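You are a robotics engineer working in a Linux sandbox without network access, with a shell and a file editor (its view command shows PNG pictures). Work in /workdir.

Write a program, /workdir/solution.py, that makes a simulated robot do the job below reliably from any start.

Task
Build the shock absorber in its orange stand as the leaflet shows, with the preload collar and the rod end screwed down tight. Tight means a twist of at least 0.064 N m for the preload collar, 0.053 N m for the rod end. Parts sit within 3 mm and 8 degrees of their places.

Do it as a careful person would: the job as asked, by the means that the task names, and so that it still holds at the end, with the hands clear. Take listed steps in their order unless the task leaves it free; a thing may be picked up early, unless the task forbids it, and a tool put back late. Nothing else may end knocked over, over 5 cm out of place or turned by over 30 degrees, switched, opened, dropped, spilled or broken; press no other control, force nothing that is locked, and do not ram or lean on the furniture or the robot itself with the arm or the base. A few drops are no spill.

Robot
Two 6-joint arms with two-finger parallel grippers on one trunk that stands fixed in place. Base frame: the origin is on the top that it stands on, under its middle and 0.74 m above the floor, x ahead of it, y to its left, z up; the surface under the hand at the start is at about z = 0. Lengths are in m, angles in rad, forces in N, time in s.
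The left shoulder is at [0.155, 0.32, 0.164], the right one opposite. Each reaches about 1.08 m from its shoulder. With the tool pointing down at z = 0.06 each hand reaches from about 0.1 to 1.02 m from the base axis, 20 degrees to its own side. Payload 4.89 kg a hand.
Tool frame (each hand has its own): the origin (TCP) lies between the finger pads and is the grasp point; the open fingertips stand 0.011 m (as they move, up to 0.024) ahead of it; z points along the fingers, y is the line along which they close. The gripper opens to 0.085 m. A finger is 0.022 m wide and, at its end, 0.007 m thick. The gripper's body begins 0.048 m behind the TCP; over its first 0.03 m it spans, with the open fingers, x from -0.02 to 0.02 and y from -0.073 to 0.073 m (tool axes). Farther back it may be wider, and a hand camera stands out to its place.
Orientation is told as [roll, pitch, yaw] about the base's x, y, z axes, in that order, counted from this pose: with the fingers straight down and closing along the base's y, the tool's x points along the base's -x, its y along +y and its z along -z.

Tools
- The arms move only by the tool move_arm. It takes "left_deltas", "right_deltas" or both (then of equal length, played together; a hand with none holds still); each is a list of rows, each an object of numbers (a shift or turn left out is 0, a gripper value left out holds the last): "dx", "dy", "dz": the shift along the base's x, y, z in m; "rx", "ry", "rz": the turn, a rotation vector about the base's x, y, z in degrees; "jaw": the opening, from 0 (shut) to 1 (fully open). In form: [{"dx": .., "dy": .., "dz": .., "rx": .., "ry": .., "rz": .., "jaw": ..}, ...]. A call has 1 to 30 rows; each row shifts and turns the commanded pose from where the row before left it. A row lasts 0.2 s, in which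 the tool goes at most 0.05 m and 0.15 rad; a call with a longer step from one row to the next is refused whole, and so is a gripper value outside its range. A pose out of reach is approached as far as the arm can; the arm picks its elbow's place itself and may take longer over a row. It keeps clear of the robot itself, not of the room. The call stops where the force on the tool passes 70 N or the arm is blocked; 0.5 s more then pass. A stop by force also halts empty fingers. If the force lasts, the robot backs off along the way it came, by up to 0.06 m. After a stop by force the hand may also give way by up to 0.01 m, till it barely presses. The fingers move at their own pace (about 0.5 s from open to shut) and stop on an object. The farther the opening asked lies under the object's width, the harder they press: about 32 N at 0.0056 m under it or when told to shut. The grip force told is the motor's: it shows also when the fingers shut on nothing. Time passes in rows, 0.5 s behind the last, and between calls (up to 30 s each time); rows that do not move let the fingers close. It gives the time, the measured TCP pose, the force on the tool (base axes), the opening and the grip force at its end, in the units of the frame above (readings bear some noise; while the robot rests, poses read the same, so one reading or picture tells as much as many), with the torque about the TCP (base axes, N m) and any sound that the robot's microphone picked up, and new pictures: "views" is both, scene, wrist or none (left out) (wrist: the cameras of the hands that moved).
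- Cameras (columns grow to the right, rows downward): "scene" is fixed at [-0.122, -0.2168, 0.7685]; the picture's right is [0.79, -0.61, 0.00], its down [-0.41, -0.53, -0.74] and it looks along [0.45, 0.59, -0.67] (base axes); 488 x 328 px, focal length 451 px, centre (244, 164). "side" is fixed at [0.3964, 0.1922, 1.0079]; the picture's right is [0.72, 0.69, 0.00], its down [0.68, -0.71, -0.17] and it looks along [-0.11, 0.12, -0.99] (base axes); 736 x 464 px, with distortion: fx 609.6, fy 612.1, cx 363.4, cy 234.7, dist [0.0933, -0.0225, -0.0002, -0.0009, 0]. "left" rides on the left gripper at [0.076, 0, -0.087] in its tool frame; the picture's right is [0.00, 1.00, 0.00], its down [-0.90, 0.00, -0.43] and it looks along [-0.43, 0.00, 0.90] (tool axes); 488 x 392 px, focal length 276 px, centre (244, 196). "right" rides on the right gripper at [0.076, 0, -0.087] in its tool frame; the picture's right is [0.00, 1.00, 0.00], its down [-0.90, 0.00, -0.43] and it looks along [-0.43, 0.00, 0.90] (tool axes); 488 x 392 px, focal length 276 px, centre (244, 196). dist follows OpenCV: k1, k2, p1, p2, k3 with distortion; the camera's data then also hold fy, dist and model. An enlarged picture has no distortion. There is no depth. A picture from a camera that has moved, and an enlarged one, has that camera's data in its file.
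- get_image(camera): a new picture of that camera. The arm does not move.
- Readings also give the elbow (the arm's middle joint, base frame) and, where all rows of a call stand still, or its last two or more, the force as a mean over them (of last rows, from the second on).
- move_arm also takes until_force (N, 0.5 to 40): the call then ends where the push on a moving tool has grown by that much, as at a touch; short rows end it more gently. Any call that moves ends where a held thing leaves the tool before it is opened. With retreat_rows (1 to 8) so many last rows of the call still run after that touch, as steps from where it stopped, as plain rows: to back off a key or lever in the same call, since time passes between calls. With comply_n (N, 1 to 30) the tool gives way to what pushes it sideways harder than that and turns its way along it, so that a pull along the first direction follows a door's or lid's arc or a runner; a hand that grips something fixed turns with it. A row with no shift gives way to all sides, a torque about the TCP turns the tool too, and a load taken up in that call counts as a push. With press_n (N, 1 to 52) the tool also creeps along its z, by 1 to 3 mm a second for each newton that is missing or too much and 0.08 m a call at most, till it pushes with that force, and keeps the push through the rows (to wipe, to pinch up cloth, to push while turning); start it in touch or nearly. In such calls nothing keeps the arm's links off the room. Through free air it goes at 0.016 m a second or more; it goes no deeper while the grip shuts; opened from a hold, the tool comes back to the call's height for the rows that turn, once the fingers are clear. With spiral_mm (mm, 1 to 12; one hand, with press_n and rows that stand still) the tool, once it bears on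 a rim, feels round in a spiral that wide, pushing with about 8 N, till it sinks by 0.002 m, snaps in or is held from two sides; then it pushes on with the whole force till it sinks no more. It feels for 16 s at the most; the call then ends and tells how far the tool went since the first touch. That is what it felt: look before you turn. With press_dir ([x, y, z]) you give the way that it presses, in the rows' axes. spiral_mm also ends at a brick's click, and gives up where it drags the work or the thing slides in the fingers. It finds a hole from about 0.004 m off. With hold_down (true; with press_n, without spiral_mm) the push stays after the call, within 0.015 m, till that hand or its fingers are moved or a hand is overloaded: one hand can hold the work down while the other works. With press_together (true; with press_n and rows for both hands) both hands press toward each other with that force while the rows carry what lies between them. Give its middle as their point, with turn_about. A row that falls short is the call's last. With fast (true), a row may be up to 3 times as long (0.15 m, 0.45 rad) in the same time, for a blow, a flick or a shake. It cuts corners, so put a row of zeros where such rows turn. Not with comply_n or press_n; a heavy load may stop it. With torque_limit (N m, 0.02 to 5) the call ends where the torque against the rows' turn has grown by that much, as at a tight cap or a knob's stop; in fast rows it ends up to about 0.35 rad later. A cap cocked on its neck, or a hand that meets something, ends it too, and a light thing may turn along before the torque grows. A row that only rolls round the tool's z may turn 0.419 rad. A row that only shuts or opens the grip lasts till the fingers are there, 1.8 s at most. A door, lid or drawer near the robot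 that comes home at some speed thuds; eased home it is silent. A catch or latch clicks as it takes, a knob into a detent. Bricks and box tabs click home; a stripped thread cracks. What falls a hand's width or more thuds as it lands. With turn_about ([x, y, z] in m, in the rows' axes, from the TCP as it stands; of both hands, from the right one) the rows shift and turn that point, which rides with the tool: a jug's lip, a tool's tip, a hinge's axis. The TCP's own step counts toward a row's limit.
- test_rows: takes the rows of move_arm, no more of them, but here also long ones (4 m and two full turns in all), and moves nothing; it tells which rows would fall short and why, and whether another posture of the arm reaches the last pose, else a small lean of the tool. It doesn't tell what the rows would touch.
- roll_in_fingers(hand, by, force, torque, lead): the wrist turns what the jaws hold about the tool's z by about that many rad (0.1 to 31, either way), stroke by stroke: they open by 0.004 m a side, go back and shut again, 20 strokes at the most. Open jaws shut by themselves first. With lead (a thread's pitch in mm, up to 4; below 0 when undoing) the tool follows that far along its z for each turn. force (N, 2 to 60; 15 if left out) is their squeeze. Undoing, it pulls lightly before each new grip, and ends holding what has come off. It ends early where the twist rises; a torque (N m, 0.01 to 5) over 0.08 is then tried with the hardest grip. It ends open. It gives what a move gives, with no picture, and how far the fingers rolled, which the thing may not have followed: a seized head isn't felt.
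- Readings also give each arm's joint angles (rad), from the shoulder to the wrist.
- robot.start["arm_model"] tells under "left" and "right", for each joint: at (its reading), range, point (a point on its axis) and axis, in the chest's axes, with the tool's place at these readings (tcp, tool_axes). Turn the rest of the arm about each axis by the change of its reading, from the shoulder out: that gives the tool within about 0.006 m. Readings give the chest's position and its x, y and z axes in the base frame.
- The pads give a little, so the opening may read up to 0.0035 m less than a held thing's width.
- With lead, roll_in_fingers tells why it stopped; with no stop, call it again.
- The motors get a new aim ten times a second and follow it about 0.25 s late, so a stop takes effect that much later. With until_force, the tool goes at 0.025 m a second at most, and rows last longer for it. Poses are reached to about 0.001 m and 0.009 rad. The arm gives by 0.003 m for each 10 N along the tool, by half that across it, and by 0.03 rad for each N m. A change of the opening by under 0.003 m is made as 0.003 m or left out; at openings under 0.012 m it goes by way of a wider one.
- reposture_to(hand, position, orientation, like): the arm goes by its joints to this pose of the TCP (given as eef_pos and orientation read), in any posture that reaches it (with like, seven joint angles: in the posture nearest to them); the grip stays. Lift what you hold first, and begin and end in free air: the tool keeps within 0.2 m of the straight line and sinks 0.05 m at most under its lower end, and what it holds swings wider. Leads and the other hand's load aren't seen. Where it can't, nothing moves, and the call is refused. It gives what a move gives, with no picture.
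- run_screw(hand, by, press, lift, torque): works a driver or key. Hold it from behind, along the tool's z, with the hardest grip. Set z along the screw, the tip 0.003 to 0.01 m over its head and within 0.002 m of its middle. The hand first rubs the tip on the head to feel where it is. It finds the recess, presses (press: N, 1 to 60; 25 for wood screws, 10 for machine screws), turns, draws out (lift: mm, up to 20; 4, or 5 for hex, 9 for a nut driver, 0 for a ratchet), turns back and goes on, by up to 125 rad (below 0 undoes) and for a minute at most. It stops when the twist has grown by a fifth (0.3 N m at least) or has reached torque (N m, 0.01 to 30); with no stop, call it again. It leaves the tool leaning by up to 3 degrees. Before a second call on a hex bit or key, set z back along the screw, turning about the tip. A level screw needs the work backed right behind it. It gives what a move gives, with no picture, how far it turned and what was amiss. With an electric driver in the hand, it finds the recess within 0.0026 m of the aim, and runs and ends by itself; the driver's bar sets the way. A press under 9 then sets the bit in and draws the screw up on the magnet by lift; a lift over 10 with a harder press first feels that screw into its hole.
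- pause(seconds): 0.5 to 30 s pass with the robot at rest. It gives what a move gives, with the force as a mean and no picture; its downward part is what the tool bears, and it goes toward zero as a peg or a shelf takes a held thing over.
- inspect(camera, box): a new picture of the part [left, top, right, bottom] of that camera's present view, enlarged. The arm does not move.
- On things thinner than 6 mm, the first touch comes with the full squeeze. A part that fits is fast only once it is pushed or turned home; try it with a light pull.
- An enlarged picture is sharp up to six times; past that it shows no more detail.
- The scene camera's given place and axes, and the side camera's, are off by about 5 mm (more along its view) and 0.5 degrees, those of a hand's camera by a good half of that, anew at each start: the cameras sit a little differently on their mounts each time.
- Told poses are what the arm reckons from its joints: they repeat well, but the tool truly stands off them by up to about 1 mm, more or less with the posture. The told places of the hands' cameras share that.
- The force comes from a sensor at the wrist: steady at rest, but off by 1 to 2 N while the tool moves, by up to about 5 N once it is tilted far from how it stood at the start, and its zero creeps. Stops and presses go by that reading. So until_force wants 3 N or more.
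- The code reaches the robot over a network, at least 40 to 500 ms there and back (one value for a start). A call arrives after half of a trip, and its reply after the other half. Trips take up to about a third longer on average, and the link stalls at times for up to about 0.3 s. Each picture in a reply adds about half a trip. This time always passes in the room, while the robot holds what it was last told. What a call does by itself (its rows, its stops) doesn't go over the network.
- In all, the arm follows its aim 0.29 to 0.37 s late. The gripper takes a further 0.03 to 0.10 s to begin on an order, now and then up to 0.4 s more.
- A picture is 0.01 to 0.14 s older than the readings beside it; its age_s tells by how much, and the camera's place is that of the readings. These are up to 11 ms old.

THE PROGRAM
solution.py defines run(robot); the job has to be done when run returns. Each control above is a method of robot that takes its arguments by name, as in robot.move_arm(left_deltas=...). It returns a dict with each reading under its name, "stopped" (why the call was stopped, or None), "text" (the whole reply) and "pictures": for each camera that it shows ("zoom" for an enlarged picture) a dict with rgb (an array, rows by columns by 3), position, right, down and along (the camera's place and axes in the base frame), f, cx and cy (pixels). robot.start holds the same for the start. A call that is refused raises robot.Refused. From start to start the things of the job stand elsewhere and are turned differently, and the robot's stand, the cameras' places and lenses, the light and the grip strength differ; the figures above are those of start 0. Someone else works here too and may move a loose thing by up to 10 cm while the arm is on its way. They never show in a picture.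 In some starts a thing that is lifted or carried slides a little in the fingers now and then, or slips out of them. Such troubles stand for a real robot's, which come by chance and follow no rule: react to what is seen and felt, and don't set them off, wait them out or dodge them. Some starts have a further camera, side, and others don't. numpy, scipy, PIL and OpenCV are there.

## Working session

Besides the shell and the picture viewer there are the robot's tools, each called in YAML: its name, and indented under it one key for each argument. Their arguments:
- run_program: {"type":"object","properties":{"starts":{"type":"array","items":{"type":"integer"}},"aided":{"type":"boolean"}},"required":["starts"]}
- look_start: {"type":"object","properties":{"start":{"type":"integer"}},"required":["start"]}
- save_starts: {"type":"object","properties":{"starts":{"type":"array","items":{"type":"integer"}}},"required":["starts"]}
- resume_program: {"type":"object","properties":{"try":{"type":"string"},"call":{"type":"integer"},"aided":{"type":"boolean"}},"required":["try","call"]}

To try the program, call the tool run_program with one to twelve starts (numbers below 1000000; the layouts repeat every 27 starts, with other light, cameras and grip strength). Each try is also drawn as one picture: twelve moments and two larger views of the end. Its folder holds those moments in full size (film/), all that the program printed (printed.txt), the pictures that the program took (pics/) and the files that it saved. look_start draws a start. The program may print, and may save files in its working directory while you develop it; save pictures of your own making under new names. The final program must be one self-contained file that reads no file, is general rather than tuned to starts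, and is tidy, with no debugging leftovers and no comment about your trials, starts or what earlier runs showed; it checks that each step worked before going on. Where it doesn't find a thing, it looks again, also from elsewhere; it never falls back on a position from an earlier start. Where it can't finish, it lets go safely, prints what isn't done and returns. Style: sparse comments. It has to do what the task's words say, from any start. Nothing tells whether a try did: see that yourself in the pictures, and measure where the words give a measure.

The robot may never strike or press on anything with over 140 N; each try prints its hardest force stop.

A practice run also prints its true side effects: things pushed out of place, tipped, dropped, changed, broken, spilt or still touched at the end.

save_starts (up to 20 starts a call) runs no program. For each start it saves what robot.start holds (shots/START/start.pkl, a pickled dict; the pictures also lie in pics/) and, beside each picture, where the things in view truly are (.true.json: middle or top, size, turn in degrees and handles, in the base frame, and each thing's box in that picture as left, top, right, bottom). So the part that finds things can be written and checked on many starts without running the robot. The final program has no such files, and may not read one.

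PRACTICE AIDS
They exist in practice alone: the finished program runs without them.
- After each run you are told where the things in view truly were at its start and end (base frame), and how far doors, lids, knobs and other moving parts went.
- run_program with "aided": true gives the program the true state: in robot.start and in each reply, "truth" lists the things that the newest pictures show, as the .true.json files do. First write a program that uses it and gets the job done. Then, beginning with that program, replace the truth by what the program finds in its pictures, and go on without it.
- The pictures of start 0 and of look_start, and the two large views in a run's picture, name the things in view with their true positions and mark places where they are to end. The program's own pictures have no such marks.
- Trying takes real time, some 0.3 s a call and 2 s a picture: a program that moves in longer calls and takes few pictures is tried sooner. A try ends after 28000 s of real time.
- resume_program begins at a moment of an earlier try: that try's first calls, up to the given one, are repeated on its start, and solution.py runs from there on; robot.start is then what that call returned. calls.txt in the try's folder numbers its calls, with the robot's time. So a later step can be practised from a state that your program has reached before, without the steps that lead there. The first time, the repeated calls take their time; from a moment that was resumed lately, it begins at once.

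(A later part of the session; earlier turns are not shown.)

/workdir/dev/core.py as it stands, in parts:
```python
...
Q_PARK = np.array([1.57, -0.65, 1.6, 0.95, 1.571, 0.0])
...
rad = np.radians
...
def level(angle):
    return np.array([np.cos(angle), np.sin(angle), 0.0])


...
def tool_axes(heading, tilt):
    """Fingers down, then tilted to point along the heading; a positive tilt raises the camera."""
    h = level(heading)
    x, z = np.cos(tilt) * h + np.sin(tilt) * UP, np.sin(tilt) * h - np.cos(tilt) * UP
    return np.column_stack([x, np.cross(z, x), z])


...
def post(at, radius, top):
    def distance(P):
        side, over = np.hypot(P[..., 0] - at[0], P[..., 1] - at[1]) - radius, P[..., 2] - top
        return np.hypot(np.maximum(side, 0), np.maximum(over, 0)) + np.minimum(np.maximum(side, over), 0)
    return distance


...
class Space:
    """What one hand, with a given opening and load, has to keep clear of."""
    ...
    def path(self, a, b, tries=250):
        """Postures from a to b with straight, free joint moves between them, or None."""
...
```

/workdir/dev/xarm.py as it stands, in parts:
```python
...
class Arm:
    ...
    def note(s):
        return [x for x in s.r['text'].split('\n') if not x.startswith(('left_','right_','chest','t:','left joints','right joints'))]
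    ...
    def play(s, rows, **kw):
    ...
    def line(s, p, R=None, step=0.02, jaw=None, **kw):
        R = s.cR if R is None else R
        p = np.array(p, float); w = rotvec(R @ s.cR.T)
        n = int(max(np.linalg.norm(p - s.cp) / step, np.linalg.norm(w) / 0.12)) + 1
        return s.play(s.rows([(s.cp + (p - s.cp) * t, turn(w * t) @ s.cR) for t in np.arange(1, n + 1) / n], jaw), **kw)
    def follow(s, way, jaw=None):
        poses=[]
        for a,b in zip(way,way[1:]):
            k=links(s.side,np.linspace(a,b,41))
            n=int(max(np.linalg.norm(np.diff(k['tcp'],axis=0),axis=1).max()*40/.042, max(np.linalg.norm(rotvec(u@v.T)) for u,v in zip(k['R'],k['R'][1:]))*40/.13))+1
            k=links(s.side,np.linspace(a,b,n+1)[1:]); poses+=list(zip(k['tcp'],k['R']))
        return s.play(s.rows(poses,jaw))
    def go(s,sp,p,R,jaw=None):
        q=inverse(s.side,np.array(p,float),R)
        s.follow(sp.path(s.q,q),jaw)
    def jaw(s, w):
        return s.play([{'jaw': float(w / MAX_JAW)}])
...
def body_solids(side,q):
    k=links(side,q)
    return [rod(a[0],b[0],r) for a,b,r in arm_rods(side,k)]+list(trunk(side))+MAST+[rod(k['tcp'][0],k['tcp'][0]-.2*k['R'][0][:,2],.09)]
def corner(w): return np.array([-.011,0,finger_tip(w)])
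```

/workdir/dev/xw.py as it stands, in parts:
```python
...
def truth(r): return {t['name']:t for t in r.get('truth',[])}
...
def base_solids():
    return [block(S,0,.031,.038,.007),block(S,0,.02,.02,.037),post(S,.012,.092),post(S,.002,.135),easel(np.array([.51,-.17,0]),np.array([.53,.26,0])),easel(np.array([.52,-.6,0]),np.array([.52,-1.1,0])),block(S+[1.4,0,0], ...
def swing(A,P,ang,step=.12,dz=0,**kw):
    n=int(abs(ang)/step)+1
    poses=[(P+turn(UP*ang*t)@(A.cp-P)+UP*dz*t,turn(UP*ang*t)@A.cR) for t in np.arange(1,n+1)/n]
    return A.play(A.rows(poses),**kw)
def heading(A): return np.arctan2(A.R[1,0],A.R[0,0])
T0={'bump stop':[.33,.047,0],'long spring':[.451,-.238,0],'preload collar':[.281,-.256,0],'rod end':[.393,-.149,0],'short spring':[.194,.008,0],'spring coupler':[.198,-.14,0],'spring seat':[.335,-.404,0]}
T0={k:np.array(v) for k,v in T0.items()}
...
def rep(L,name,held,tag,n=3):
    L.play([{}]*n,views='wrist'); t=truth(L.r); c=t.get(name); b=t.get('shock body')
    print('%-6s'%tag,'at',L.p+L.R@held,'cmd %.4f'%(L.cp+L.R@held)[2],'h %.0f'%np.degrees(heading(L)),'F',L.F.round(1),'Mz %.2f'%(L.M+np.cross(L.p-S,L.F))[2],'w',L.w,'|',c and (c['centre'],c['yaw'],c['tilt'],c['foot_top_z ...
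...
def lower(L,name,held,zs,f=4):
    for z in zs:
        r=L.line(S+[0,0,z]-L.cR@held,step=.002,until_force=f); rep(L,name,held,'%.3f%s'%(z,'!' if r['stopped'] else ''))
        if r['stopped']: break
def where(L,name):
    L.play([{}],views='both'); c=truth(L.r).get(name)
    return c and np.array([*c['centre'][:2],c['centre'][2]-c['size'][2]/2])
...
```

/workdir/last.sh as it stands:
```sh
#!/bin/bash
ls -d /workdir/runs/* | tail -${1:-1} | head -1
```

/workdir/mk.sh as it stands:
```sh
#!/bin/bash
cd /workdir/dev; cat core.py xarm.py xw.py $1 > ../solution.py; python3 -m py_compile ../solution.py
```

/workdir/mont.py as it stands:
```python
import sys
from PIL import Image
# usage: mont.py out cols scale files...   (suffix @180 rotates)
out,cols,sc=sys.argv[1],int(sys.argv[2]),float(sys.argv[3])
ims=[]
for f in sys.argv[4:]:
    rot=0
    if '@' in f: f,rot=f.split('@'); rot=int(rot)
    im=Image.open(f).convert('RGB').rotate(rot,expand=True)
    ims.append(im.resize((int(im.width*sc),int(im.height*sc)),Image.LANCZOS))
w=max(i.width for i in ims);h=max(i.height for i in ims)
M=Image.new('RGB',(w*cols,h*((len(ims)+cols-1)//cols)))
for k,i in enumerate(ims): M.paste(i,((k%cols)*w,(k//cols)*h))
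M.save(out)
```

resume_program:
  try: "016_start18"
  call: 251
  aided: true

```text
start 18: the program ran to its end; ended at 670 s after 100 calls; force stops 0; side effects: none; picture: runs/017_start18/film.png
truly, at the start (base frame, m): short spring middle [0.194, 0.008, 0.009], turned 167.0 degrees; spring coupler middle [0.198, -0.14, 0.007], turned -76.0 degrees; bump stop middle [0.33, 0.047, 0.007], turned -139.0 degrees; long spring middle [0.451, -0.238, 0.023], turned -110.0 degrees; spring seat middle [0.335, -0.404, 0.006], turned -38.0 degrees; preload collar middle [0.281, -0.256, 0.006], turned 68.0 degrees; rod end middle [0.393, -0.149, 0.005], turned 29.0 degrees; shock body middle [0.3, -0.13, 0.075], turned -90.0 degrees; leaflet middle [0.618, 0.044, 0.133], turned -93.0 degrees; gearbox cover middle [0.375, -0.578, 0.016], turned -87.0 degrees; peg stand middle [0.36, -0.32, 0.009], turned -90.0 degrees; skate bearing middle [0.276, -0.538, 0.017], turned -90.0 degrees; leaflet middle [0.619, -0.82, 0.133], turned -90.0 degrees
truly, at the end (base frame, m): short spring middle [0.3, -0.13, 0.058], turned 171.0 degrees; spring coupler middle [0.3, -0.131, 0.07], turned -94.0 degrees; long spring middle [0.3, -0.131, 0.096], turned -99.0 degrees; spring seat middle [0.3, -0.13, 0.121], turned -37.0 degrees; preload collar middle [0.3, -0.13, 0.046], turned 65.0 degrees; rod end middle [0.3, -0.13, 0.141], turned -166.0 degrees; shock body middle [0.3, -0.13, 0.075], turned -88.0 degrees; peg stand middle [0.36, -0.32, 0.009], turned -90.0 degrees; leaflet middle [0.618, 0.044, 0.133], turned -93.0 degrees; skate bearing middle [0.276, -0.538, 0.017], turned -90.0 degrees; skate bearing middle [0.234, -0.538, 0.017], turned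 -90.0 degrees
3] Mz -0.00 w 0.0067 | ([0.3, -0.13, 0.142], 42.0, 0, [0.129, 0.156]) body ([0.3, -0.13, 0.075], -92.0, 0) 
[-0.17  0.28  0.02] 613.7
turn   at [ 0.2997 -0.1301  0.1458] cmd 0.1460 h 42 F [ 0.4 -0.1  0.4] Mz 0.02 w 0.0067 | ([0.301, -0.129, 0.142], -138.0, 0, [0.128, 0.155]) body ([0.3, -0.13, 0.075], -92.0, 0) 
[-0.06  0.23  0.02]
open   at [ 0.2998 -0.13    0.1458] cmd 0.1460 h 42 F [ 0.9  0.4 -0.1] Mz -0.00 w 0.0218 | ([0.3, -0.13, 0.142], -138.0, 0, [0.128, 0.155]) body ([0.3, -0.13, 0.075], -92.0, 0) 
[-0.02  0.15  0.  ]
shut   at [ 0.3    -0.1299  0.1453] cmd 0.1460 h -138 F [0.3 0.2 0.2] Mz -0.01 w 0.0067 | ([0.3, -0.13, 0.142], -138.0, 0, [0.128, 0.155]) body ([0.3, -0.13, 0.075], -92.0, 0) 
[-0.19  0.31  0.  ] 631.1
turn   at [ 0.2994 -0.1303  0.1449] cmd 0.1456 h 42 F [-0.2 -0.2  0.1] Mz 0.01 w 0.0067 | ([0.3, -0.13, 0.141], 42.0, 0, [0.128, 0.155]) body ([0.3, -0.13, 0.075], -92.0, 0) 
[-0.17  0.31  0.01]
open   at [ 0.3002 -0.1297  0.1449] cmd 0.1456 h 42 F [ 1.   1.  -0.1] Mz 0.00 w 0.0218 | ([0.3, -0.13, 0.141], 42.0, 0, [0.128, 0.155]) body ([0.3, -0.13, 0.075], -92.0, 0) 
[-0.15  0.14  0.  ]
shut   at [ 0.3002 -0.1298  0.1457] cmd 0.1456 h -138 F [ 1.   0.2 -0.2] Mz -0.00 w 0.0067 | ([0.3, -0.13, 0.141], 42.0, 0, [0.128, 0.155]) body ([0.3, -0.13, 0.075], -92.0, 0) 
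[-0.09  0.19  0.09] 650.5
turn   at [ 0.3    -0.1301  0.1454] cmd 0.1452 h 42 F [-1.1 -0.3  2.8] Mz 0.04 w 0.0067 | ([0.301, -0.13, 0.141], -138.0, 0, [0.127, 0.155]) body ([0.3, -0.13, 0.075], -93.0, 0) 
[-0.12  0.15  0.04]
open   at [ 0.3002 -0.13    0.1446] cmd 0.1452 h 42 F [ 0.8  0.6 -0.2] Mz 0.00 w 0.0218 | ([0.3, -0.13, 0.141], -137.0, 0, [0.127, 0.154]) body ([0.3, -0.13, 0.075], -92.0, 0) 
[-0.1   0.18  0.  ]
shut   at [ 0.3005 -0.1299  0.1451] cmd 0.1452 h -138 F [0.8 0.2 0.5] Mz 0.02 w 0.0067 | ([0.3, -0.13, 0.141], -137.0, 0, [0.128, 0.155]) body ([0.3, -0.13, 0.075], -92.0, 0) 
[ 0.    0.15 -0.01] 664.3
turn   at [ 0.3003 -0.1301  0.145 ] cmd 0.1450 h -167 F [ 0.3  0.3 -0.1] Mz 0.00 w 0.0067 | ([0.3, -0.13, 0.141], -166.0, 0, [0.127, 0.154]) body ([0.3, -0.13, 0.075], -88.0, 0) 
[-0.01  0.13  0.  ]
open   at [ 0.3003 -0.1301  0.145 ] cmd 0.1450 h -167 F [ 0.5  0.2 -0.1] Mz -0.00 w 0.0218 | ([0.3, -0.13, 0.141], -166.0, 0, [0.127, 0.154]) body ([0.3, -0.13, 0.075], -88.0, 0) 
[0.01 0.1  0.  ]
up     at [ 0.3002 -0.1301  0.1648] cmd 0.1650 h -167 F [0.5 0.5 0.1] Mz -0.02 w 0.0218 | ([0.3, -0.13, 0.141], -166.0, 0, [0.127, 0.154]) body ([0.3, -0.13, 0.075], -88.0, 0)
```

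```bash
cd /workdir; R=$(./last.sh); cut -c1-250 $R/printed.txt; python3 mont.py m.png 3 0.8 $(for f in 0 1 2; do echo $R/v$f.png; done)
```

```text
[0.934 0.271 1.632 1.908 1.571 1.663]
down   at [ 0.3002 -0.1302  0.1498] cmd 0.1500 h -138 F [ 0.5 -0.   0.6] Mz 0.00 w 0.0204 | ([0.3, -0.13, 0.145], -138.0, 0, [0.132, 0.159]) body ([0.3, -0.13, 0.075], -91.0, 0) 
shut   at [ 0.3002 -0.1301  0.1498] cmd 0.1500 h -138 F [0.6 0.  0.6] Mz 0.00 w 0.0067 | ([0.3, -0.13, 0.145], -138.0, 0, [0.132, 0.159]) body ([0.3, -0.13, 0.075], -91.0, 0) 
[-0.1   0.28  0.01] 456.5
turn   at [ 0.2995 -0.1302  0.1496] cmd 0.1496 h 42 F [ 0.3 -0.2  0.9] Mz 0.00 w 0.0067 | ([0.301, -0.129, 0.145], 42.0, 0, [0.131, 0.158]) body ([0.3, -0.129, 0.075], -92.0, 1) 
[-0.08  0.22  0.  ]
open   at [ 0.2997 -0.1301  0.1496] cmd 0.1496 h 42 F [1.3 0.3 0.2] Mz 0.01 w 0.0218 | ([0.3, -0.13, 0.145], 42.0, 0, [0.131, 0.158]) body ([0.3, -0.13, 0.075], -92.0, 0) 
[-0.04  0.22  0.01]
shut   at [ 0.2997 -0.1299  0.1497] cmd 0.1496 h -138 F [1.1 1.3 0.3] Mz -0.00 w 0.0067 | ([0.3, -0.13, 0.145], 42.0, 0, [0.131, 0.158]) body ([0.3, -0.13, 0.075], -92.0, 0) 
[-0.09  0.13  0.01] 473.8
turn   at [ 0.2995 -0.1306  0.1492] cmd 0.1492 h 42 F [0.4 0.8 0. ] Mz -0.00 w 0.0067 | ([0.301, -0.13, 0.145], -138.0, 0, [0.131, 0.158]) body ([0.3, -0.13, 0.075], -92.0, 0) 
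[-0.14  0.15  0.  ]
open   at [ 0.2995 -0.1306  0.1492] cmd 0.1492 h 42 F [0.6 0.8 0. ] Mz 0.00 w 0.0218 | ([0.3, -0.13, 0.144], -138.0, 0, [0.131, 0.158]) body ([0.3, -0.13, 0.075], -92.0, 0) 
[-0.14  0.13  0.  ]
shut   at [ 0.2998 -0.13    0.1487] cmd 0.1492 h -138 F [1.5 0.2 0.4] Mz -0.00 w 0.0067 | ([0.3, -0.13, 0.144], -138.0, 0, [0.131, 0.158]) body ([0.3, -0.13, 0.075], -92.0, 0) 
[-0.15  0.31  0.02] 491.1
turn   at [ 0.2997 -0.13    0.1484] cmd 0.1488 h 42 F [-0.2 -0.6  0.3] Mz 0.02 w 0.0067 | ([0.301, -0.13, 0.144], 42.0, 0, [0.131, 0.158]) body ([0.3, -0.13, 0.075], -92.0, 0) 
[-0.11  0.31  0.02]
open   at [ 0.2998 -0.1299  0.1484] cmd 0.1488 h 42 F [0.8 0.3 0.2] Mz 0.01 w 0.0218 | ([0.3, -0.13, 0.144], 42.0, 0, [0.131, 0.158]) body ([0.3, -0.13, 0.075], -92.0, 0) 
[-0.05  0.12  0.01]
shut   at [ 0.2999 -0.1296  0.1482] cmd 0.1488 h -138 F [0.5 0.7 0.3] Mz -0.00 w 0.0067 | ([0.3, -0.13, 0.144], 42.0, 0, [0.131, 0.158]) body ([0.3, -0.13, 0.075], -92.0, 0) 
[-0.11  0.28  0.  ] 508.9
turn   at [ 0.2998 -0.1303  0.1479] cmd 0.1484 h 42 F [-0.2 -0.5  0.2] Mz 0.01 w 0.0067 | ([0.301, -0.13, 0.144], -138.0, 0, [0.13, 0.157]) body ([0.3, -0.13, 0.075], -92.0, 0) 
[-0.17  0.32  0.01]
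open   at [ 0.2998 -0.1302  0.1479] cmd 0.1484 h 42 F [0.8 0.3 0.2] Mz 0.01 w 0.0218 | ([0.3, -0.13, 0.144], -138.0, 0, [0.13, 0.157]) body ([0.3, -0.13, 0.075], -92.0, 0) 
[-0.02  0.11  0.01]
shut   at [ 0.3001 -0.13    0.148 ] cmd 0.1484 h -138 F [ 0.4  0.2 -0. ] Mz 0.01 w 0.0067 | ([0.3, -0.13, 0.144], -138.0, 0, [0.13, 0.157]) body ([0.3, -0.13, 0.075], -92.0, 0) 
[-0.21  0.2   0.  ] 526.2
turn   at [ 0.3    -0.1301  0.1477] cmd 0.1480 h 42 F [-0.5 -0.2 -0.5] Mz 0.01 w 0.0067 | ([0.301, -0.129, 0.143], 42.0, 0, [0.13, 0.157]) body ([0.3, -0.13, 0.075], -92.0, 0) 
[-0.15  0.25  0.01]
open   at [ 0.3    -0.1301  0.1477] cmd 0.1480 h 42 F [ 0.2 -0.6  0.1] Mz 0.01 w 0.0218 | ([0.3, -0.13, 0.143], 43.0, 0, [0.13, 0.157]) body ([0.3, -0.13, 0.075], -92.0, 0) 
[0.1  0.03 0.01]
shut   at [ 0.3002 -0.1298  0.1475] cmd 0.1480 h -138 F [ 0.6  0.1 -0.1] Mz -0.00 w 0.0067 | ([0.3, -0.13, 0.143], 42.0, 0, [0.13, 0.157]) body ([0.3, -0.13, 0.075], -92.0, 0) 
[-0.16  0.32  0.01] 543.9
turn   at [ 0.2996 -0.1303  0.147 ] cmd 0.1476 h 42 F [-0.  -0.3 -0.5] Mz 0.02 w 0.0067 | ([0.301, -0.13, 0.143], -138.0, 0, [0.13, 0.157]) body ([0.3, -0.13, 0.075], -92.0, 0) 
[-0.17  0.33  0.02]
open   at [ 0.3004 -0.1302  0.1472] cmd 0.1476 h 42 F [0.9 1.  0.2] Mz 0.01 w 0.0218 | ([0.3, -0.13, 0.143], -138.0, 0, [0.13, 0.157]) body ([0.3, -0.13, 0.075], -92.0, 0) 
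[-0.14  0.16  0.01]
shut   at [ 0.3003 -0.1301  0.1475] cmd 0.1476 h -138 F [ 1.3 -0.   0.4] Mz 0.01 w 0.0067 | ([0.3, -0.13, 0.143], -138.0, 0, [0.13, 0.157]) body ([0.3, -0.13, 0.075], -92.0, 0) 
[-0.11  0.25  0.01] 561.2
turn   at [ 0.3003 -0.1301  0.1472] cmd 0.1472 h 42 F [-0.2 -0.4  0.3] Mz -0.00 w 0.0067 | ([0.301, -0.13, 0.143], 42.0, 0, [0.129, 0.156]) body ([0.3, -0.13, 0.075], -92.0, 0) 
[-0.13  0.28  0.  ]
open   at [ 0.3003 -0.1301  0.1472] cmd 0.1472 h 42 F [0.6 0.4 0.2] Mz 0.00 w 0.0218 | ([0.3, -0.13, 0.143], 42.0, 0, [0.129, 0.156]) body ([0.3, -0.13, 0.075], -92.0, 0) 
[-0.04  0.11  0.  ]
shut   at [ 0.3006 -0.1298  0.1471] cmd 0.1472 h -138 F [0.7 0.8 0.1] Mz -0.01 w 0.0067 | ([0.3, -0.13, 0.143], 42.0, 0, [0.129, 0.156]) body ([0.3, -0.13, 0.075], -92.0, 0) 
[-0.15  0.28  0.  ] 578.6
turn   at [ 0.2996 -0.13    0.1468] cmd 0.1468 h 42 F [-0.8 -1.7  0.1] Mz 0.01 w 0.0067 | ([0.301, -0.129, 0.142], -138.0, 1, [0.129, 0.156]) body ([0.3, -0.13, 0.075], -92.0, 1) 
[-0.11  0.23  0.01]
open   at [ 0.2999 -0.1302  0.1466] cmd 0.1468 h 42 F [ 0.6 -0.5  0. ] Mz 0.00 w 0.0218 | ([0.3, -0.13, 0.142], -138.0, 0, [0.129, 0.156]) body ([0.3, -0.13, 0.075], -92.0, 0) 
[0.09 0.13 0.  ]
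shut   at [ 0.3003 -0.1301  0.1462] cmd 0.1468 h -138 F [0.4 0.4 0.1] Mz -0.01 w 0.0067 | ([0.3, -0.13, 0.142], -138.0, 0, [0.129, 0.156]) body ([0.3, -0.13, 0.075], -92.0, 0) 
[-0.15  0.3   0.01] 596.4
turn   at [ 0.2999 -0.1302  0.146 ] cmd 0.1464 h 42 F [ 0.4 -0.6  0.6] Mz 0.01 w 0.0067 | ([0.301, -0.13, 0.142], 42.0, 0, [0.129, 0.156]) body ([0.3, -0.13, 0.075], -92.0, 0) 
[-0.12  0.35  0.01]
open   at [ 0.2999 -0.1301  0.146 ] cmd 0.1464 h 42 F [1.2 0.  0.1] Mz 0.01 w 0.0218 | ([0.3, -0.13, 0.142], 42.0, 0, [0.129, 0.156]) body ([0.3, -0.13, 0.075], -92.0, 0) 
[-0.02  0.19  0.01]
shut   at [ 0.3002 -0.1299  0.1461] cmd 0.1464 h -138 F [0.8 0.6 0.3] Mz -0.00 w 0.0067 | ([0.3, -0.13, 0.142], 42.0, 0, [0.129, 0.156]) body ([0.3, -0.13, 0.075], -92.0, 0) 
[-0.17  0.28  0.02] 613.7
turn   at [ 0.2997 -0.1301  0.1458] cmd 0.1460 h 42 F [ 0.4 -0.1  0.4] Mz 0.02 w 0.0067 | ([0.301, -0.129, 0.142], -138.0, 0, [0.128, 0.155]) body ([0.3, -0.13, 0.075], -92.0, 0) 
[-0.06  0.23  0.02]
open   at [ 0.2998 -0.13    0.1458] cmd 0.1460 h 42 F [ 0.9  0.4 -0.1] Mz -0.00 w 0.0218 | ([0.3, -0.13, 0.142], -138.0, 0, [0.128, 0.155]) body ([0.3, -0.13, 0.075], -92.0, 0) 
[-0.02  0.15  0.  ]
shut   at [ 0.3    -0.1299  0.1453] cmd 0.1460 h -138 F [0.3 0.2 0.2] Mz -0.01 w 0.0067 | ([0.3, -0.13, 0.142], -138.0, 0, [0.128, 0.155]) body ([0.3, -0.13, 0.075], -92.0, 0) 
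[-0.19  0.31  0.  ] 631.1
turn   at [ 0.2994 -0.1303  0.1449] cmd 0.1456 h 42 F [-0.2 -0.2  0.1] Mz 0.01 w 0.0067 | ([0.3, -0.13, 0.141], 42.0, 0, [0.128, 0.155]) body ([0.3, -0.13, 0.075], -92.0, 0) 
[-0.17  0.31  0.01]
open   at [ 0.3002 -0.1297  0.1449] cmd 0.1456 h 42 F [ 1.   1.  -0.1] Mz 0.00 w 0.0218 | ([0.3, -0.13, 0.141], 42.0, 0, [0.128, 0.155]) body ([0.3, -0.13, 0.075], -92.0, 0) 
[-0.15  0.14  0.  ]
shut   at [ 0.3002 -0.1298  0.1457] cmd 0.1456 h -138 F [ 1.   0.2 -0.2] Mz -0.00 w 0.0067 | ([0.3, -0.13, 0.141], 42.0, 0, [0.128, 0.155]) body ([0.3, -0.13, 0.075], -92.0, 0) 
[-0.09  0.19  0.09] 650.5
turn   at [ 0.3    -0.1301  0.1454] cmd 0.1452 h 42 F [-1.1 -0.3  2.8] Mz 0.04 w 0.0067 | ([0.301, -0.13, 0.141], -138.0, 0, [0.127, 0.155]) body ([0.3, -0.13, 0.075], -93.0, 0) 
[-0.12  0.15  0.04]
open   at [ 0.3002 -0.13    0.1446] cmd 0.1452 h 42 F [ 0.8  0.6 -0.2] Mz 0.00 w 0.0218 | ([0.3, -0.13, 0.141], -137.0, 0, [0.127, 0.154]) body ([0.3, -0.13, 0.075], -92.0, 0) 
[-0.1   0.18  0.  ]
shut   at [ 0.3005 -0.1299  0.1451] cmd 0.1452 h -138 F [0.8 0.2 0.5] Mz 0.02 w 0.0067 | ([0.3, -0.13, 0.141], -137.0, 0, [0.128, 0.155]) body ([0.3, -0.13, 0.075], -92.0, 0) 
[ 0.    0.15 -0.01] 664.3
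turn   at [ 0.3003 -0.1301  0.145 ] cmd 0.1450 h -167 F [ 0.3  0.3 -0.1] Mz 0.00 w 0.0067 | ([0.3, -0.13, 0.141], -166.0, 0, [0.127, 0.154]) body ([0.3, -0.13, 0.075], -88.0, 0) 
[-0.01  0.13  0.  ]
open   at [ 0.3003 -0.1301  0.145 ] cmd 0.1450 h -167 F [ 0.5  0.2 -0.1] Mz -0.00 w 0.0218 | ([0.3, -0.13, 0.141], -166.0, 0, [0.127, 0.154]) body ([0.3, -0.13, 0.075], -88.0, 0) 
[0.01 0.1  0.  ]
up     at [ 0.3002 -0.1301  0.1648] cmd 0.1650 h -167 F [0.5 0.5 0.1] Mz -0.02 w 0.0218 | ([0.3, -0.13, 0.141], -166.0, 0, [0.127, 0.154]) body ([0.3, -0.13, 0.075], -88.0, 0) 
```

View /workdir/m.png

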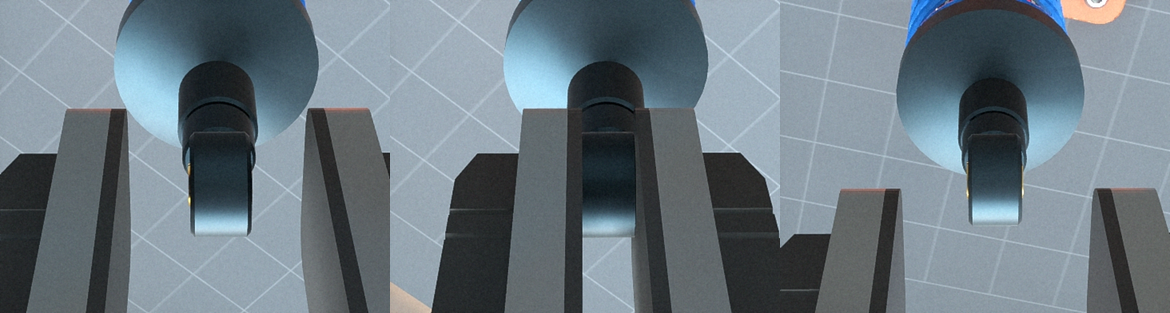

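```bash
cd /workdir; cat > dev/e13.py <<'EOF'
def run(robot):
    L=Arm(robot,'left'); name='rod end'
    print(np.degrees(heading(L)),L.w)
    def r2(tag):
        m=L.M[2]; L.play([{}]*2,views='wrist'); t=truth(L.r); c=t[name]; b=t.get('shock body'); s=t.get('spring seat')
        print(tag,'h %.0f'%np.degrees(heading(L)),'M',m,L.M[2],'Fz',L.F[2],'w',L.w,c['yaw'],c['foot_top_z'],b and b['yaw'],s and (s['yaw'],s['foot_top_z']),L.note() or '')
    swing(L,S,rad(-110)); r2('a')
    for i in range(24):
        swing(L,S,rad(-6),step=.04); r2(i)
    for i in range(8):
        swing(L,S,rad(4),step=.04); r2('back')
EOF
./mk.sh e13.py; awk '$2>635 && $2<652' runs/017_start18/calls.txt
```

```text
335 640.0 s move_arm
336 641.1 s move_arm
337 642.3 s move_arm
338 650.5 s move_arm
339 651.8 s move_arm
```

resume_program:
  try: "017_start18"
  call: 337
  aided: true

```text
start 18: the program ran to its end; ended at 721 s after 66 calls; force stops 0; side effects: shock end is still touched; picture: runs/018_start18/film.png
truly, at the start (base frame, m): short spring middle [0.194, 0.008, 0.009], turned 167.0 degrees; spring coupler middle [0.198, -0.14, 0.007], turned -76.0 degrees; bump stop middle [0.33, 0.047, 0.007], turned -139.0 degrees; long spring middle [0.451, -0.238, 0.023], turned -110.0 degrees; spring seat middle [0.335, -0.404, 0.006], turned -38.0 degrees; preload collar middle [0.281, -0.256, 0.006], turned 68.0 degrees; rod end middle [0.393, -0.149, 0.005], turned 29.0 degrees; shock body middle [0.3, -0.13, 0.075], turned -90.0 degrees; leaflet middle [0.618, 0.044, 0.133], turned -93.0 degrees; gearbox cover middle [0.375, -0.578, 0.016], turned -87.0 degrees; peg stand middle [0.36, -0.32, 0.009], turned -90.0 degrees; skate bearing middle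 [0.276, -0.538, 0.017], turned -90.0 degrees; leaflet middle [0.619, -0.82, 0.133], turned -90.0 degrees
truly, at the end (base frame, m): short spring middle [0.3, -0.13, 0.058], turned 170.0 degrees; spring coupler middle [0.3, -0.13, 0.07], turned -96.0 degrees; long spring middle [0.301, -0.13, 0.096], turned -103.0 degrees; spring seat middle [0.301, -0.13, 0.122], turned -41.0 degrees; preload collar middle [0.3, -0.13, 0.046], turned 66.0 degrees; rod end middle [0.301, -0.129, 0.141], turned 179.0 degrees; shock body middle [0.3, -0.13, 0.075], turned -87.0 degrees; peg stand middle [0.36, -0.32, 0.009], turned -90.0 degrees; leaflet middle [0.618, 0.044, 0.133], turned -93.0 degrees; skate bearing middle [0.276, -0.538, 0.017], turned -90.0 degrees; skate bearing middle [0.234, -0.538, 0.017], turned -90.0 degrees
8.0 [0.128, 0.155] -93.0 (-42.0, [0.116, 0.128]) 
5 h 76 M 0.03 0.01 Fz -0.26 w 0.0067 -103.0 [0.128, 0.155] -93.0 (-42.0, [0.116, 0.128]) 
6 h 70 M 0.05 0.02 Fz 0.17 w 0.0067 -109.0 [0.128, 0.155] -93.0 (-42.0, [0.116, 0.128]) 
7 h 64 M 0.06 0.03 Fz 0.12 w 0.0067 -116.0 [0.128, 0.155] -93.0 (-43.0, [0.115, 0.128]) 
8 h 58 M 0.05 0.02 Fz 0.07 w 0.0067 -122.0 [0.128, 0.155] -93.0 (-43.0, [0.115, 0.128]) 
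9 h 52 M 0.08 0.04 Fz -0.41 w 0.0067 -128.0 [0.128, 0.155] -93.0 (-44.0, [0.115, 0.128]) 
10 h 46 M 0.05 0.03 Fz 0.03 w 0.0067 -133.0 [0.128, 0.155] -93.0 (-44.0, [0.115, 0.128]) 
11 h 40 M 0.06 0.03 Fz 0.43 w 0.0067 -140.0 [0.128, 0.155] -93.0 (-44.0, [0.115, 0.128]) 
12 h 34 M 0.08 0.04 Fz 0.05 w 0.0067 -145.0 [0.128, 0.155] -93.0 (-45.0, [0.115, 0.128]) 
13 h 28 M 0.08 0.04 Fz 0.06 w 0.0067 -151.0 [0.127, 0.155] -93.0 (-45.0, [0.115, 0.128]) 
14 h 22 M 0.08 0.05 Fz 0.73 w 0.0067 -157.0 [0.127, 0.155] -93.0 (-46.0, [0.115, 0.128]) 
15 h 16 M 0.09 0.04 Fz 0.76 w 0.0067 -163.0 [0.127, 0.155] -93.0 (-46.0, [0.115, 0.128]) 
16 h 10 M 0.1 0.05 Fz 0.28 w 0.0067 -169.0 [0.127, 0.155] -93.0 (-47.0, [0.115, 0.128]) 
17 h 4 M 0.1 0.06 Fz 0.58 w 0.0067 -175.0 [0.127, 0.155] -93.0 (-47.0, [0.115, 0.128]) 
18 h -2 M 0.11 0.06 Fz 0.32 w 0.0067 179.0 [0.127, 0.155] -93.0 (-48.0, [0.115, 0.128]) 
19 h -8 M 0.12 0.06 Fz 0.1 w 0.0067 173.0 [0.127, 0.154] -93.0 (-48.0, [0.115, 0.128]) 
20 h -14 M 0.13 0.05 Fz 0.64 w 0.0067 167.0 [0.127, 0.155] -93.0 (-49.0, [0.115, 0.128]) 
21 h -20 M 0.14 0.07 Fz 0.56 w 0.0067 161.0 [0.127, 0.155] -93.0 (-49.0, [0.115, 0.128]) 
22 h -26 M 0.13 0.07 Fz -0.18 w 0.0067 155.0 [0.127, 0.155] -93.0 (-50.0, [0.115, 0.128]) 
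23 h -32 M 0.15 0.09 Fz -0.11 w 0.0067 149.0 [0.127, 0.154] -93.0 (-50.0, [0.115, 0.128]) 
back h -28 M 0.01 0.01 Fz 0.23 w 0.0067 153.0 [0.127, 0.154] -90.0 (-47.0, [0.115, 0.128]) 
back h -24 M -0.08 -0.03 Fz 0.13 w 0.0067 156.0 [0.127, 0.154] -87.0 (-44.0, [0.115, 0.128]) 
back h -20 M -0.11 -0.05 Fz -0.32 w 0.0067 159.0 [0.127, 0.154] -87.0 (-44.0, [0.115, 0.128]) 
back h -16 M -0.12 -0.05 Fz -0.16 w 0.0067 163.0 [0.127, 0.155] -87.0 (-43.0, [0.115, 0.128]) 
back h -12 M -0.11 -0.06 Fz 0.78 w 0.0067 167.0 [0.127, 0.155] -87.0 (-43.0, [0.115, 0.128]) 
back h -8 M -0.12 -0.06 Fz 0.13 w 0.0067 171.0 [0.127, 0.154] -87.0 (-42.0, [0.115, 0.128]) 
back h -5 M -0.1 -0.04 Fz 0.66 w 0.0067 175.0 [0.127, 0.155] -87.0 (-42.0, [0.115, 0.128]) 
back h -0 M -0.1 -0.05 Fz 0.26 w 0.0067 179.0 [0.127, 0.155] -87.0 (-41.0, [0.115, 0.128])
```

```bash
cd /workdir; R=$(./last.sh); cut -c1-200 $R/printed.txt
```

```text
-138.11678517593683 0.0067
a h 112 M 0.03 0.02 Fz 0.23 w 0.0067 -68.0 [0.128, 0.155] -93.0 (-40.0, [0.116, 0.128]) 
0 h 106 M 0.03 0.03 Fz 0.11 w 0.0067 -74.0 [0.128, 0.155] -93.0 (-40.0, [0.116, 0.128]) 
1 h 100 M 0.04 0.03 Fz 0.08 w 0.0067 -80.0 [0.128, 0.155] -93.0 (-41.0, [0.116, 0.128]) 
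2 h 94 M 0.04 0.02 Fz -0.35 w 0.0067 -86.0 [0.128, 0.155] -93.0 (-41.0, [0.116, 0.128]) 
3 h 88 M 0.03 0.03 Fz 0.14 w 0.0067 -92.0 [0.128, 0.155] -93.0 (-41.0, [0.116, 0.128]) 
4 h 82 M 0.04 0.02 Fz -0.02 w 0.0067 -98.0 [0.128, 0.155] -93.0 (-42.0, [0.116, 0.128]) 
5 h 76 M 0.03 0.01 Fz -0.26 w 0.0067 -103.0 [0.128, 0.155] -93.0 (-42.0, [0.116, 0.128]) 
6 h 70 M 0.05 0.02 Fz 0.17 w 0.0067 -109.0 [0.128, 0.155] -93.0 (-42.0, [0.116, 0.128]) 
7 h 64 M 0.06 0.03 Fz 0.12 w 0.0067 -116.0 [0.128, 0.155] -93.0 (-43.0, [0.115, 0.128]) 
8 h 58 M 0.05 0.02 Fz 0.07 w 0.0067 -122.0 [0.128, 0.155] -93.0 (-43.0, [0.115, 0.128]) 
9 h 52 M 0.08 0.04 Fz -0.41 w 0.0067 -128.0 [0.128, 0.155] -93.0 (-44.0, [0.115, 0.128]) 
10 h 46 M 0.05 0.03 Fz 0.03 w 0.0067 -133.0 [0.128, 0.155] -93.0 (-44.0, [0.115, 0.128]) 
11 h 40 M 0.06 0.03 Fz 0.43 w 0.0067 -140.0 [0.128, 0.155] -93.0 (-44.0, [0.115, 0.128]) 
12 h 34 M 0.08 0.04 Fz 0.05 w 0.0067 -145.0 [0.128, 0.155] -93.0 (-45.0, [0.115, 0.128]) 
13 h 28 M 0.08 0.04 Fz 0.06 w 0.0067 -151.0 [0.127, 0.155] -93.0 (-45.0, [0.115, 0.128]) 
14 h 22 M 0.08 0.05 Fz 0.73 w 0.0067 -157.0 [0.127, 0.155] -93.0 (-46.0, [0.115, 0.128]) 
15 h 16 M 0.09 0.04 Fz 0.76 w 0.0067 -163.0 [0.127, 0.155] -93.0 (-46.0, [0.115, 0.128]) 
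16 h 10 M 0.1 0.05 Fz 0.28 w 0.0067 -169.0 [0.127, 0.155] -93.0 (-47.0, [0.115, 0.128]) 
17 h 4 M 0.1 0.06 Fz 0.58 w 0.0067 -175.0 [0.127, 0.155] -93.0 (-47.0, [0.115, 0.128]) 
18 h -2 M 0.11 0.06 Fz 0.32 w 0.0067 179.0 [0.127, 0.155] -93.0 (-48.0, [0.115, 0.128]) 
19 h -8 M 0.12 0.06 Fz 0.1 w 0.0067 173.0 [0.127, 0.154] -93.0 (-48.0, [0.115, 0.128]) 
20 h -14 M 0.13 0.05 Fz 0.64 w 0.0067 167.0 [0.127, 0.155] -93.0 (-49.0, [0.115, 0.128]) 
21 h -20 M 0.14 0.07 Fz 0.56 w 0.0067 161.0 [0.127, 0.155] -93.0 (-49.0, [0.115, 0.128]) 
22 h -26 M 0.13 0.07 Fz -0.18 w 0.0067 155.0 [0.127, 0.155] -93.0 (-50.0, [0.115, 0.128]) 
23 h -32 M 0.15 0.09 Fz -0.11 w 0.0067 149.0 [0.127, 0.154] -93.0 (-50.0, [0.115, 0.128]) 
back h -28 M 0.01 0.01 Fz 0.23 w 0.0067 153.0 [0.127, 0.154] -90.0 (-47.0, [0.115, 0.128]) 
back h -24 M -0.08 -0.03 Fz 0.13 w 0.0067 156.0 [0.127, 0.154] -87.0 (-44.0, [0.115, 0.128]) 
back h -20 M -0.11 -0.05 Fz -0.32 w 0.0067 159.0 [0.127, 0.154] -87.0 (-44.0, [0.115, 0.128]) 
back h -16 M -0.12 -0.05 Fz -0.16 w 0.0067 163.0 [0.127, 0.155] -87.0 (-43.0, [0.115, 0.128]) 
back h -12 M -0.11 -0.06 Fz 0.78 w 0.0067 167.0 [0.127, 0.155] -87.0 (-43.0, [0.115, 0.128]) 
back h -8 M -0.12 -0.06 Fz 0.13 w 0.0067 171.0 [0.127, 0.154] -87.0 (-42.0, [0.115, 0.128]) 
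back h -5 M -0.1 -0.04 Fz 0.66 w 0.0067 175.0 [0.127, 0.155] -87.0 (-42.0, [0.115, 0.128]) 
back h -0 M -0.1 -0.05 Fz 0.26 w 0.0067 179.0 [0.127, 0.155] -87.0 (-41.0, [0.115, 0.128]) 
```

```bash
cd /workdir; cat > dev/e14.py <<'EOF'
def run(robot):
    L,Rr=Arm(robot,'left'),Arm(robot,'right')
    Rr.follow(Space('right',.085,base_solids(),body_solids('left',L.q)).path(Rr.q,Q_PARK))
    name='rod end'
    sp=Space('left',.02,base_solids()+[post(T0['long spring'],.014,.046)],body_solids('right',Rr.q))
    d=level(rad(119)); P=T0[name]
    mouth=P+.0135*d+[0,0,.0057]
    R=tool_axes(rad(119),rad(55)); p=P+.006*d+[0,0,.001]-R@corner(.0096)
    L.go(sp,p+[0,0,.04],R,jaw=.02); print(where(L,name))
    L.line(p+[0,0,.006]); L.line(p,step=.002,until_force=4); L.play([{}]*2)
    held=L.R.T@(mouth-L.p)
    L.jaw(0); rep(L,name,held,'grip')
    L.line(L.cp+[0,0,.05])
    R=tool_axes(rad(-90),rad(-40))
    L.go(sp,S+[0,0,.17]-R@held,R)
    L.line(S+[0,0,.14]-R@held,R); rep(L,name,held,'over')
    c=np.array(truth(L.r)[name]['centre']); held=held+L.R.T@((c-L.p-L.R@held)*[1,1,0]); L.line(S+[0,0,.14]-R@held,R); rep(L,name,held,'over')
    lower(L,name,held,(.134,.12))
    L.jaw(.02); rep(L,name,held,'open')
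    L.line(L.cp-.05*L.R[:,2]); rep(L,name,held,'away')
    held=np.array([0,0,.0236])
    sp=Space('left',.02,base_solids()+[post(S,.015,.13),post(S,.006,.16)],body_solids('right',Rr.q))
    R=tool_axes(rad(-180),0)
    L.line(L.cp+[0,0,.03])
    L.go(sp,S+[0,0,.18]-R@held,R,jaw=.022); print(L.q)
    L.line(S+[0,0,.15]-R@held,R,step=.003,until_force=4); rep(L,name,held,'down')
    def r2(tag):
        m=L.M[2]; L.play([{}]*2,views='wrist'); t=truth(L.r); c=t[name]; b=t.get('shock body')
        print(tag,'h %.0f'%np.degrees(heading(L)),'M',m,L.M[2],'Fz',L.F[2],'w',L.w,c['yaw'],c['foot_top_z'],b and b['yaw'],L.note() or '')
    for k in range(17):
        L.jaw(0)
        if k<11: swing(L,S,rad(-180),step=.3,dz=-.00035); r2(k)
        else:
            for i in range(9): swing(L,S,rad(-20),step=.1,dz=-.00035/9); r2((k,i))
        L.jaw(.022)
        swing(L,S,rad(180),step=.4)
EOF
./mk.sh e14.py
```

```text
(no output)
```

run_program:
  starts: [18]
  aided: true

```text
start 18: the program ran to its end; ended at 303 s after 207 calls; force stops 0; side effects: none; picture: runs/019_start18/film.png
truly, at the start (base frame, m): short spring middle [0.194, 0.008, 0.009], turned 167.0 degrees; spring coupler middle [0.198, -0.14, 0.007], turned -76.0 degrees; bump stop middle [0.33, 0.047, 0.007], turned -139.0 degrees; long spring middle [0.451, -0.238, 0.023], turned -110.0 degrees; spring seat middle [0.335, -0.404, 0.006], turned -38.0 degrees; preload collar middle [0.281, -0.256, 0.006], turned 68.0 degrees; rod end middle [0.393, -0.149, 0.005], turned 29.0 degrees; shock body middle [0.3, -0.13, 0.075], turned -90.0 degrees; leaflet middle [0.618, 0.044, 0.133], turned -93.0 degrees; gearbox cover middle [0.375, -0.578, 0.016], turned -87.0 degrees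; peg stand middle [0.36, -0.32, 0.009], turned -90.0 degrees; skate bearing middle [0.276, -0.538, 0.017], turned -90.0 degrees; leaflet middle [0.619, -0.82, 0.133], turned -90.0 degrees
truly, at the end (base frame, m): short spring middle [0.194, 0.008, 0.009], turned 167.0 degrees; spring coupler middle [0.198, -0.14, 0.007], turned -76.0 degrees; bump stop middle [0.33, 0.047, 0.007], turned -139.0 degrees; long spring middle [0.451, -0.238, 0.023], turned -110.0 degrees; spring seat middle [0.335, -0.404, 0.006], turned -38.0 degrees; preload collar middle [0.281, -0.256, 0.006], turned 68.0 degrees; rod end middle [0.393, -0.149, 0.005], turned 29.0 degrees; shock body middle [0.3, -0.13, 0.075], turned -90.0 degrees; peg stand middle [0.36, -0.32, 0.009], turned -90.0 degrees; leaflet middle [0.618, 0.044, 0.133], turned -93.0 degrees; skate bearing middle [0.276, -0.538, 0.017], turned -90.0 degrees; skate bearing middle [0.234, -0.538, 0.017], turned -90.0 degrees
.0 
(12, 8) h 0 M -0.01 0.0 Fz 0.33 w 0.0 29.0 [-0.002, 0.011] -90.0 
(13, 0) h 160 M -0.01 0.0 Fz 0.21 w 0.0 29.0 [-0.002, 0.011] -90.0 
(13, 1) h 140 M -0.01 -0.02 Fz -0.13 w 0.0 29.0 [-0.002, 0.011] -90.0 
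(13, 2) h 120 M 0.0 0.0 Fz 0.17 w 0.0 29.0 [-0.002, 0.011] -90.0 
(13, 3) h 100 M -0.01 -0.01 Fz -0.21 w 0.0 29.0 [-0.002, 0.011] -90.0 
(13, 4) h 80 M -0.01 -0.01 Fz -0.19 w 0.0 29.0 [-0.002, 0.011] -90.0 
(13, 5) h 60 M 0.0 0.0 Fz -0.41 w 0.0 29.0 [-0.002, 0.011] -90.0 
(13, 6) h 40 M -0.01 -0.01 Fz -0.61 w 0.0 29.0 [-0.002, 0.011] -90.0 
(13, 7) h 20 M 0.0 0.0 Fz -0.07 w 0.0 29.0 [-0.002, 0.011] -90.0 
(13, 8) h 0 M -0.01 -0.01 Fz -0.02 w 0.0 29.0 [-0.002, 0.011] -90.0 
(14, 0) h 160 M -0.01 -0.01 Fz -0.47 w 0.0 29.0 [-0.002, 0.011] -90.0 
(14, 1) h 140 M -0.01 -0.01 Fz -0.36 w 0.0 29.0 [-0.002, 0.011] -90.0 
(14, 2) h 120 M 0.0 0.01 Fz 0.06 w 0.0 29.0 [-0.002, 0.011] -90.0 
(14, 3) h 100 M -0.01 -0.01 Fz -0.38 w 0.0 29.0 [-0.002, 0.011] -90.0 
(14, 4) h 80 M 0.0 0.0 Fz -0.2 w 0.0 29.0 [-0.002, 0.011] -90.0 
(14, 5) h 60 M 0.0 0.0 Fz -0.2 w 0.0 29.0 [-0.002, 0.011] -90.0 
(14, 6) h 40 M 0.01 0.0 Fz -0.52 w 0.0 29.0 [-0.002, 0.011] -90.0 
(14, 7) h 20 M 0.0 0.0 Fz 0.07 w 0.0 29.0 [-0.002, 0.011] -90.0 
(14, 8) h 0 M 0.0 0.0 Fz -0.51 w 0.0 29.0 [-0.002, 0.011] -90.0 
(15, 0) h 160 M -0.01 -0.01 Fz -0.13 w 0.0 29.0 [-0.002, 0.011] -90.0 
(15, 1) h 140 M 0.0 -0.01 Fz 0.04 w 0.0 29.0 [-0.002, 0.011] -90.0 
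(15, 2) h 120 M 0.0 0.0 Fz 0.1 w 0.0 29.0 [-0.002, 0.011] -90.0 
(15, 3) h 100 M -0.01 -0.01 Fz 0.21 w 0.0 29.0 [-0.002, 0.011] -90.0 
(15, 4) h 80 M 0.0 0.0 Fz 0.28 w 0.0 29.0 [-0.002, 0.011] -90.0 
(15, 5) h 60 M 0.01 0.01 Fz -0.06 w 0.0 29.0 [-0.002, 0.011] -90.0 
(15, 6) h 40 M 0.0 -0.01 Fz -0.34 w 0.0 29.0 [-0.002, 0.011] -90.0 
(15, 7) h 20 M 0.0 0.0 Fz -0.22 w 0.0 29.0 [-0.002, 0.011] -90.0 
(15, 8) h 0 M 0.0 -0.01 Fz -0.21 w 0.0 29.0 [-0.002, 0.011] -90.0 
(16, 0) h 160 M 0.0 0.01 Fz 0.45 w 0.0 29.0 [-0.002, 0.011] -90.0 
(16, 1) h 140 M 0.0 0.01 Fz -0.79 w 0.0 29.0 [-0.002, 0.011] -90.0 
(16, 2) h 120 M 0.0 0.0 Fz 0.1 w 0.0 29.0 [-0.002, 0.011] -90.0 
(16, 3) h 100 M 0.0 0.0 Fz -0.51 w 0.0 29.0 [-0.002, 0.011] -90.0 
(16, 4) h 80 M -0.01 0.0 Fz 0.15 w 0.0 29.0 [-0.002, 0.011] -90.0 
(16, 5) h 60 M 0.0 0.0 Fz -0.67 w 0.0 29.0 [-0.002, 0.011] -90.0 
(16, 6) h 40 M 0.0 0.0 Fz -0.18 w 0.0 29.0 [-0.002, 0.011] -90.0 
(16, 7) h 20 M 0.02 0.01 Fz -0.16 w 0.0 29.0 [-0.002, 0.011] -90.0 
(16, 8) h 0 M 0.0 0.0 Fz 0.02 w 0.0 29.0 [-0.002, 0.011] -90.0
```

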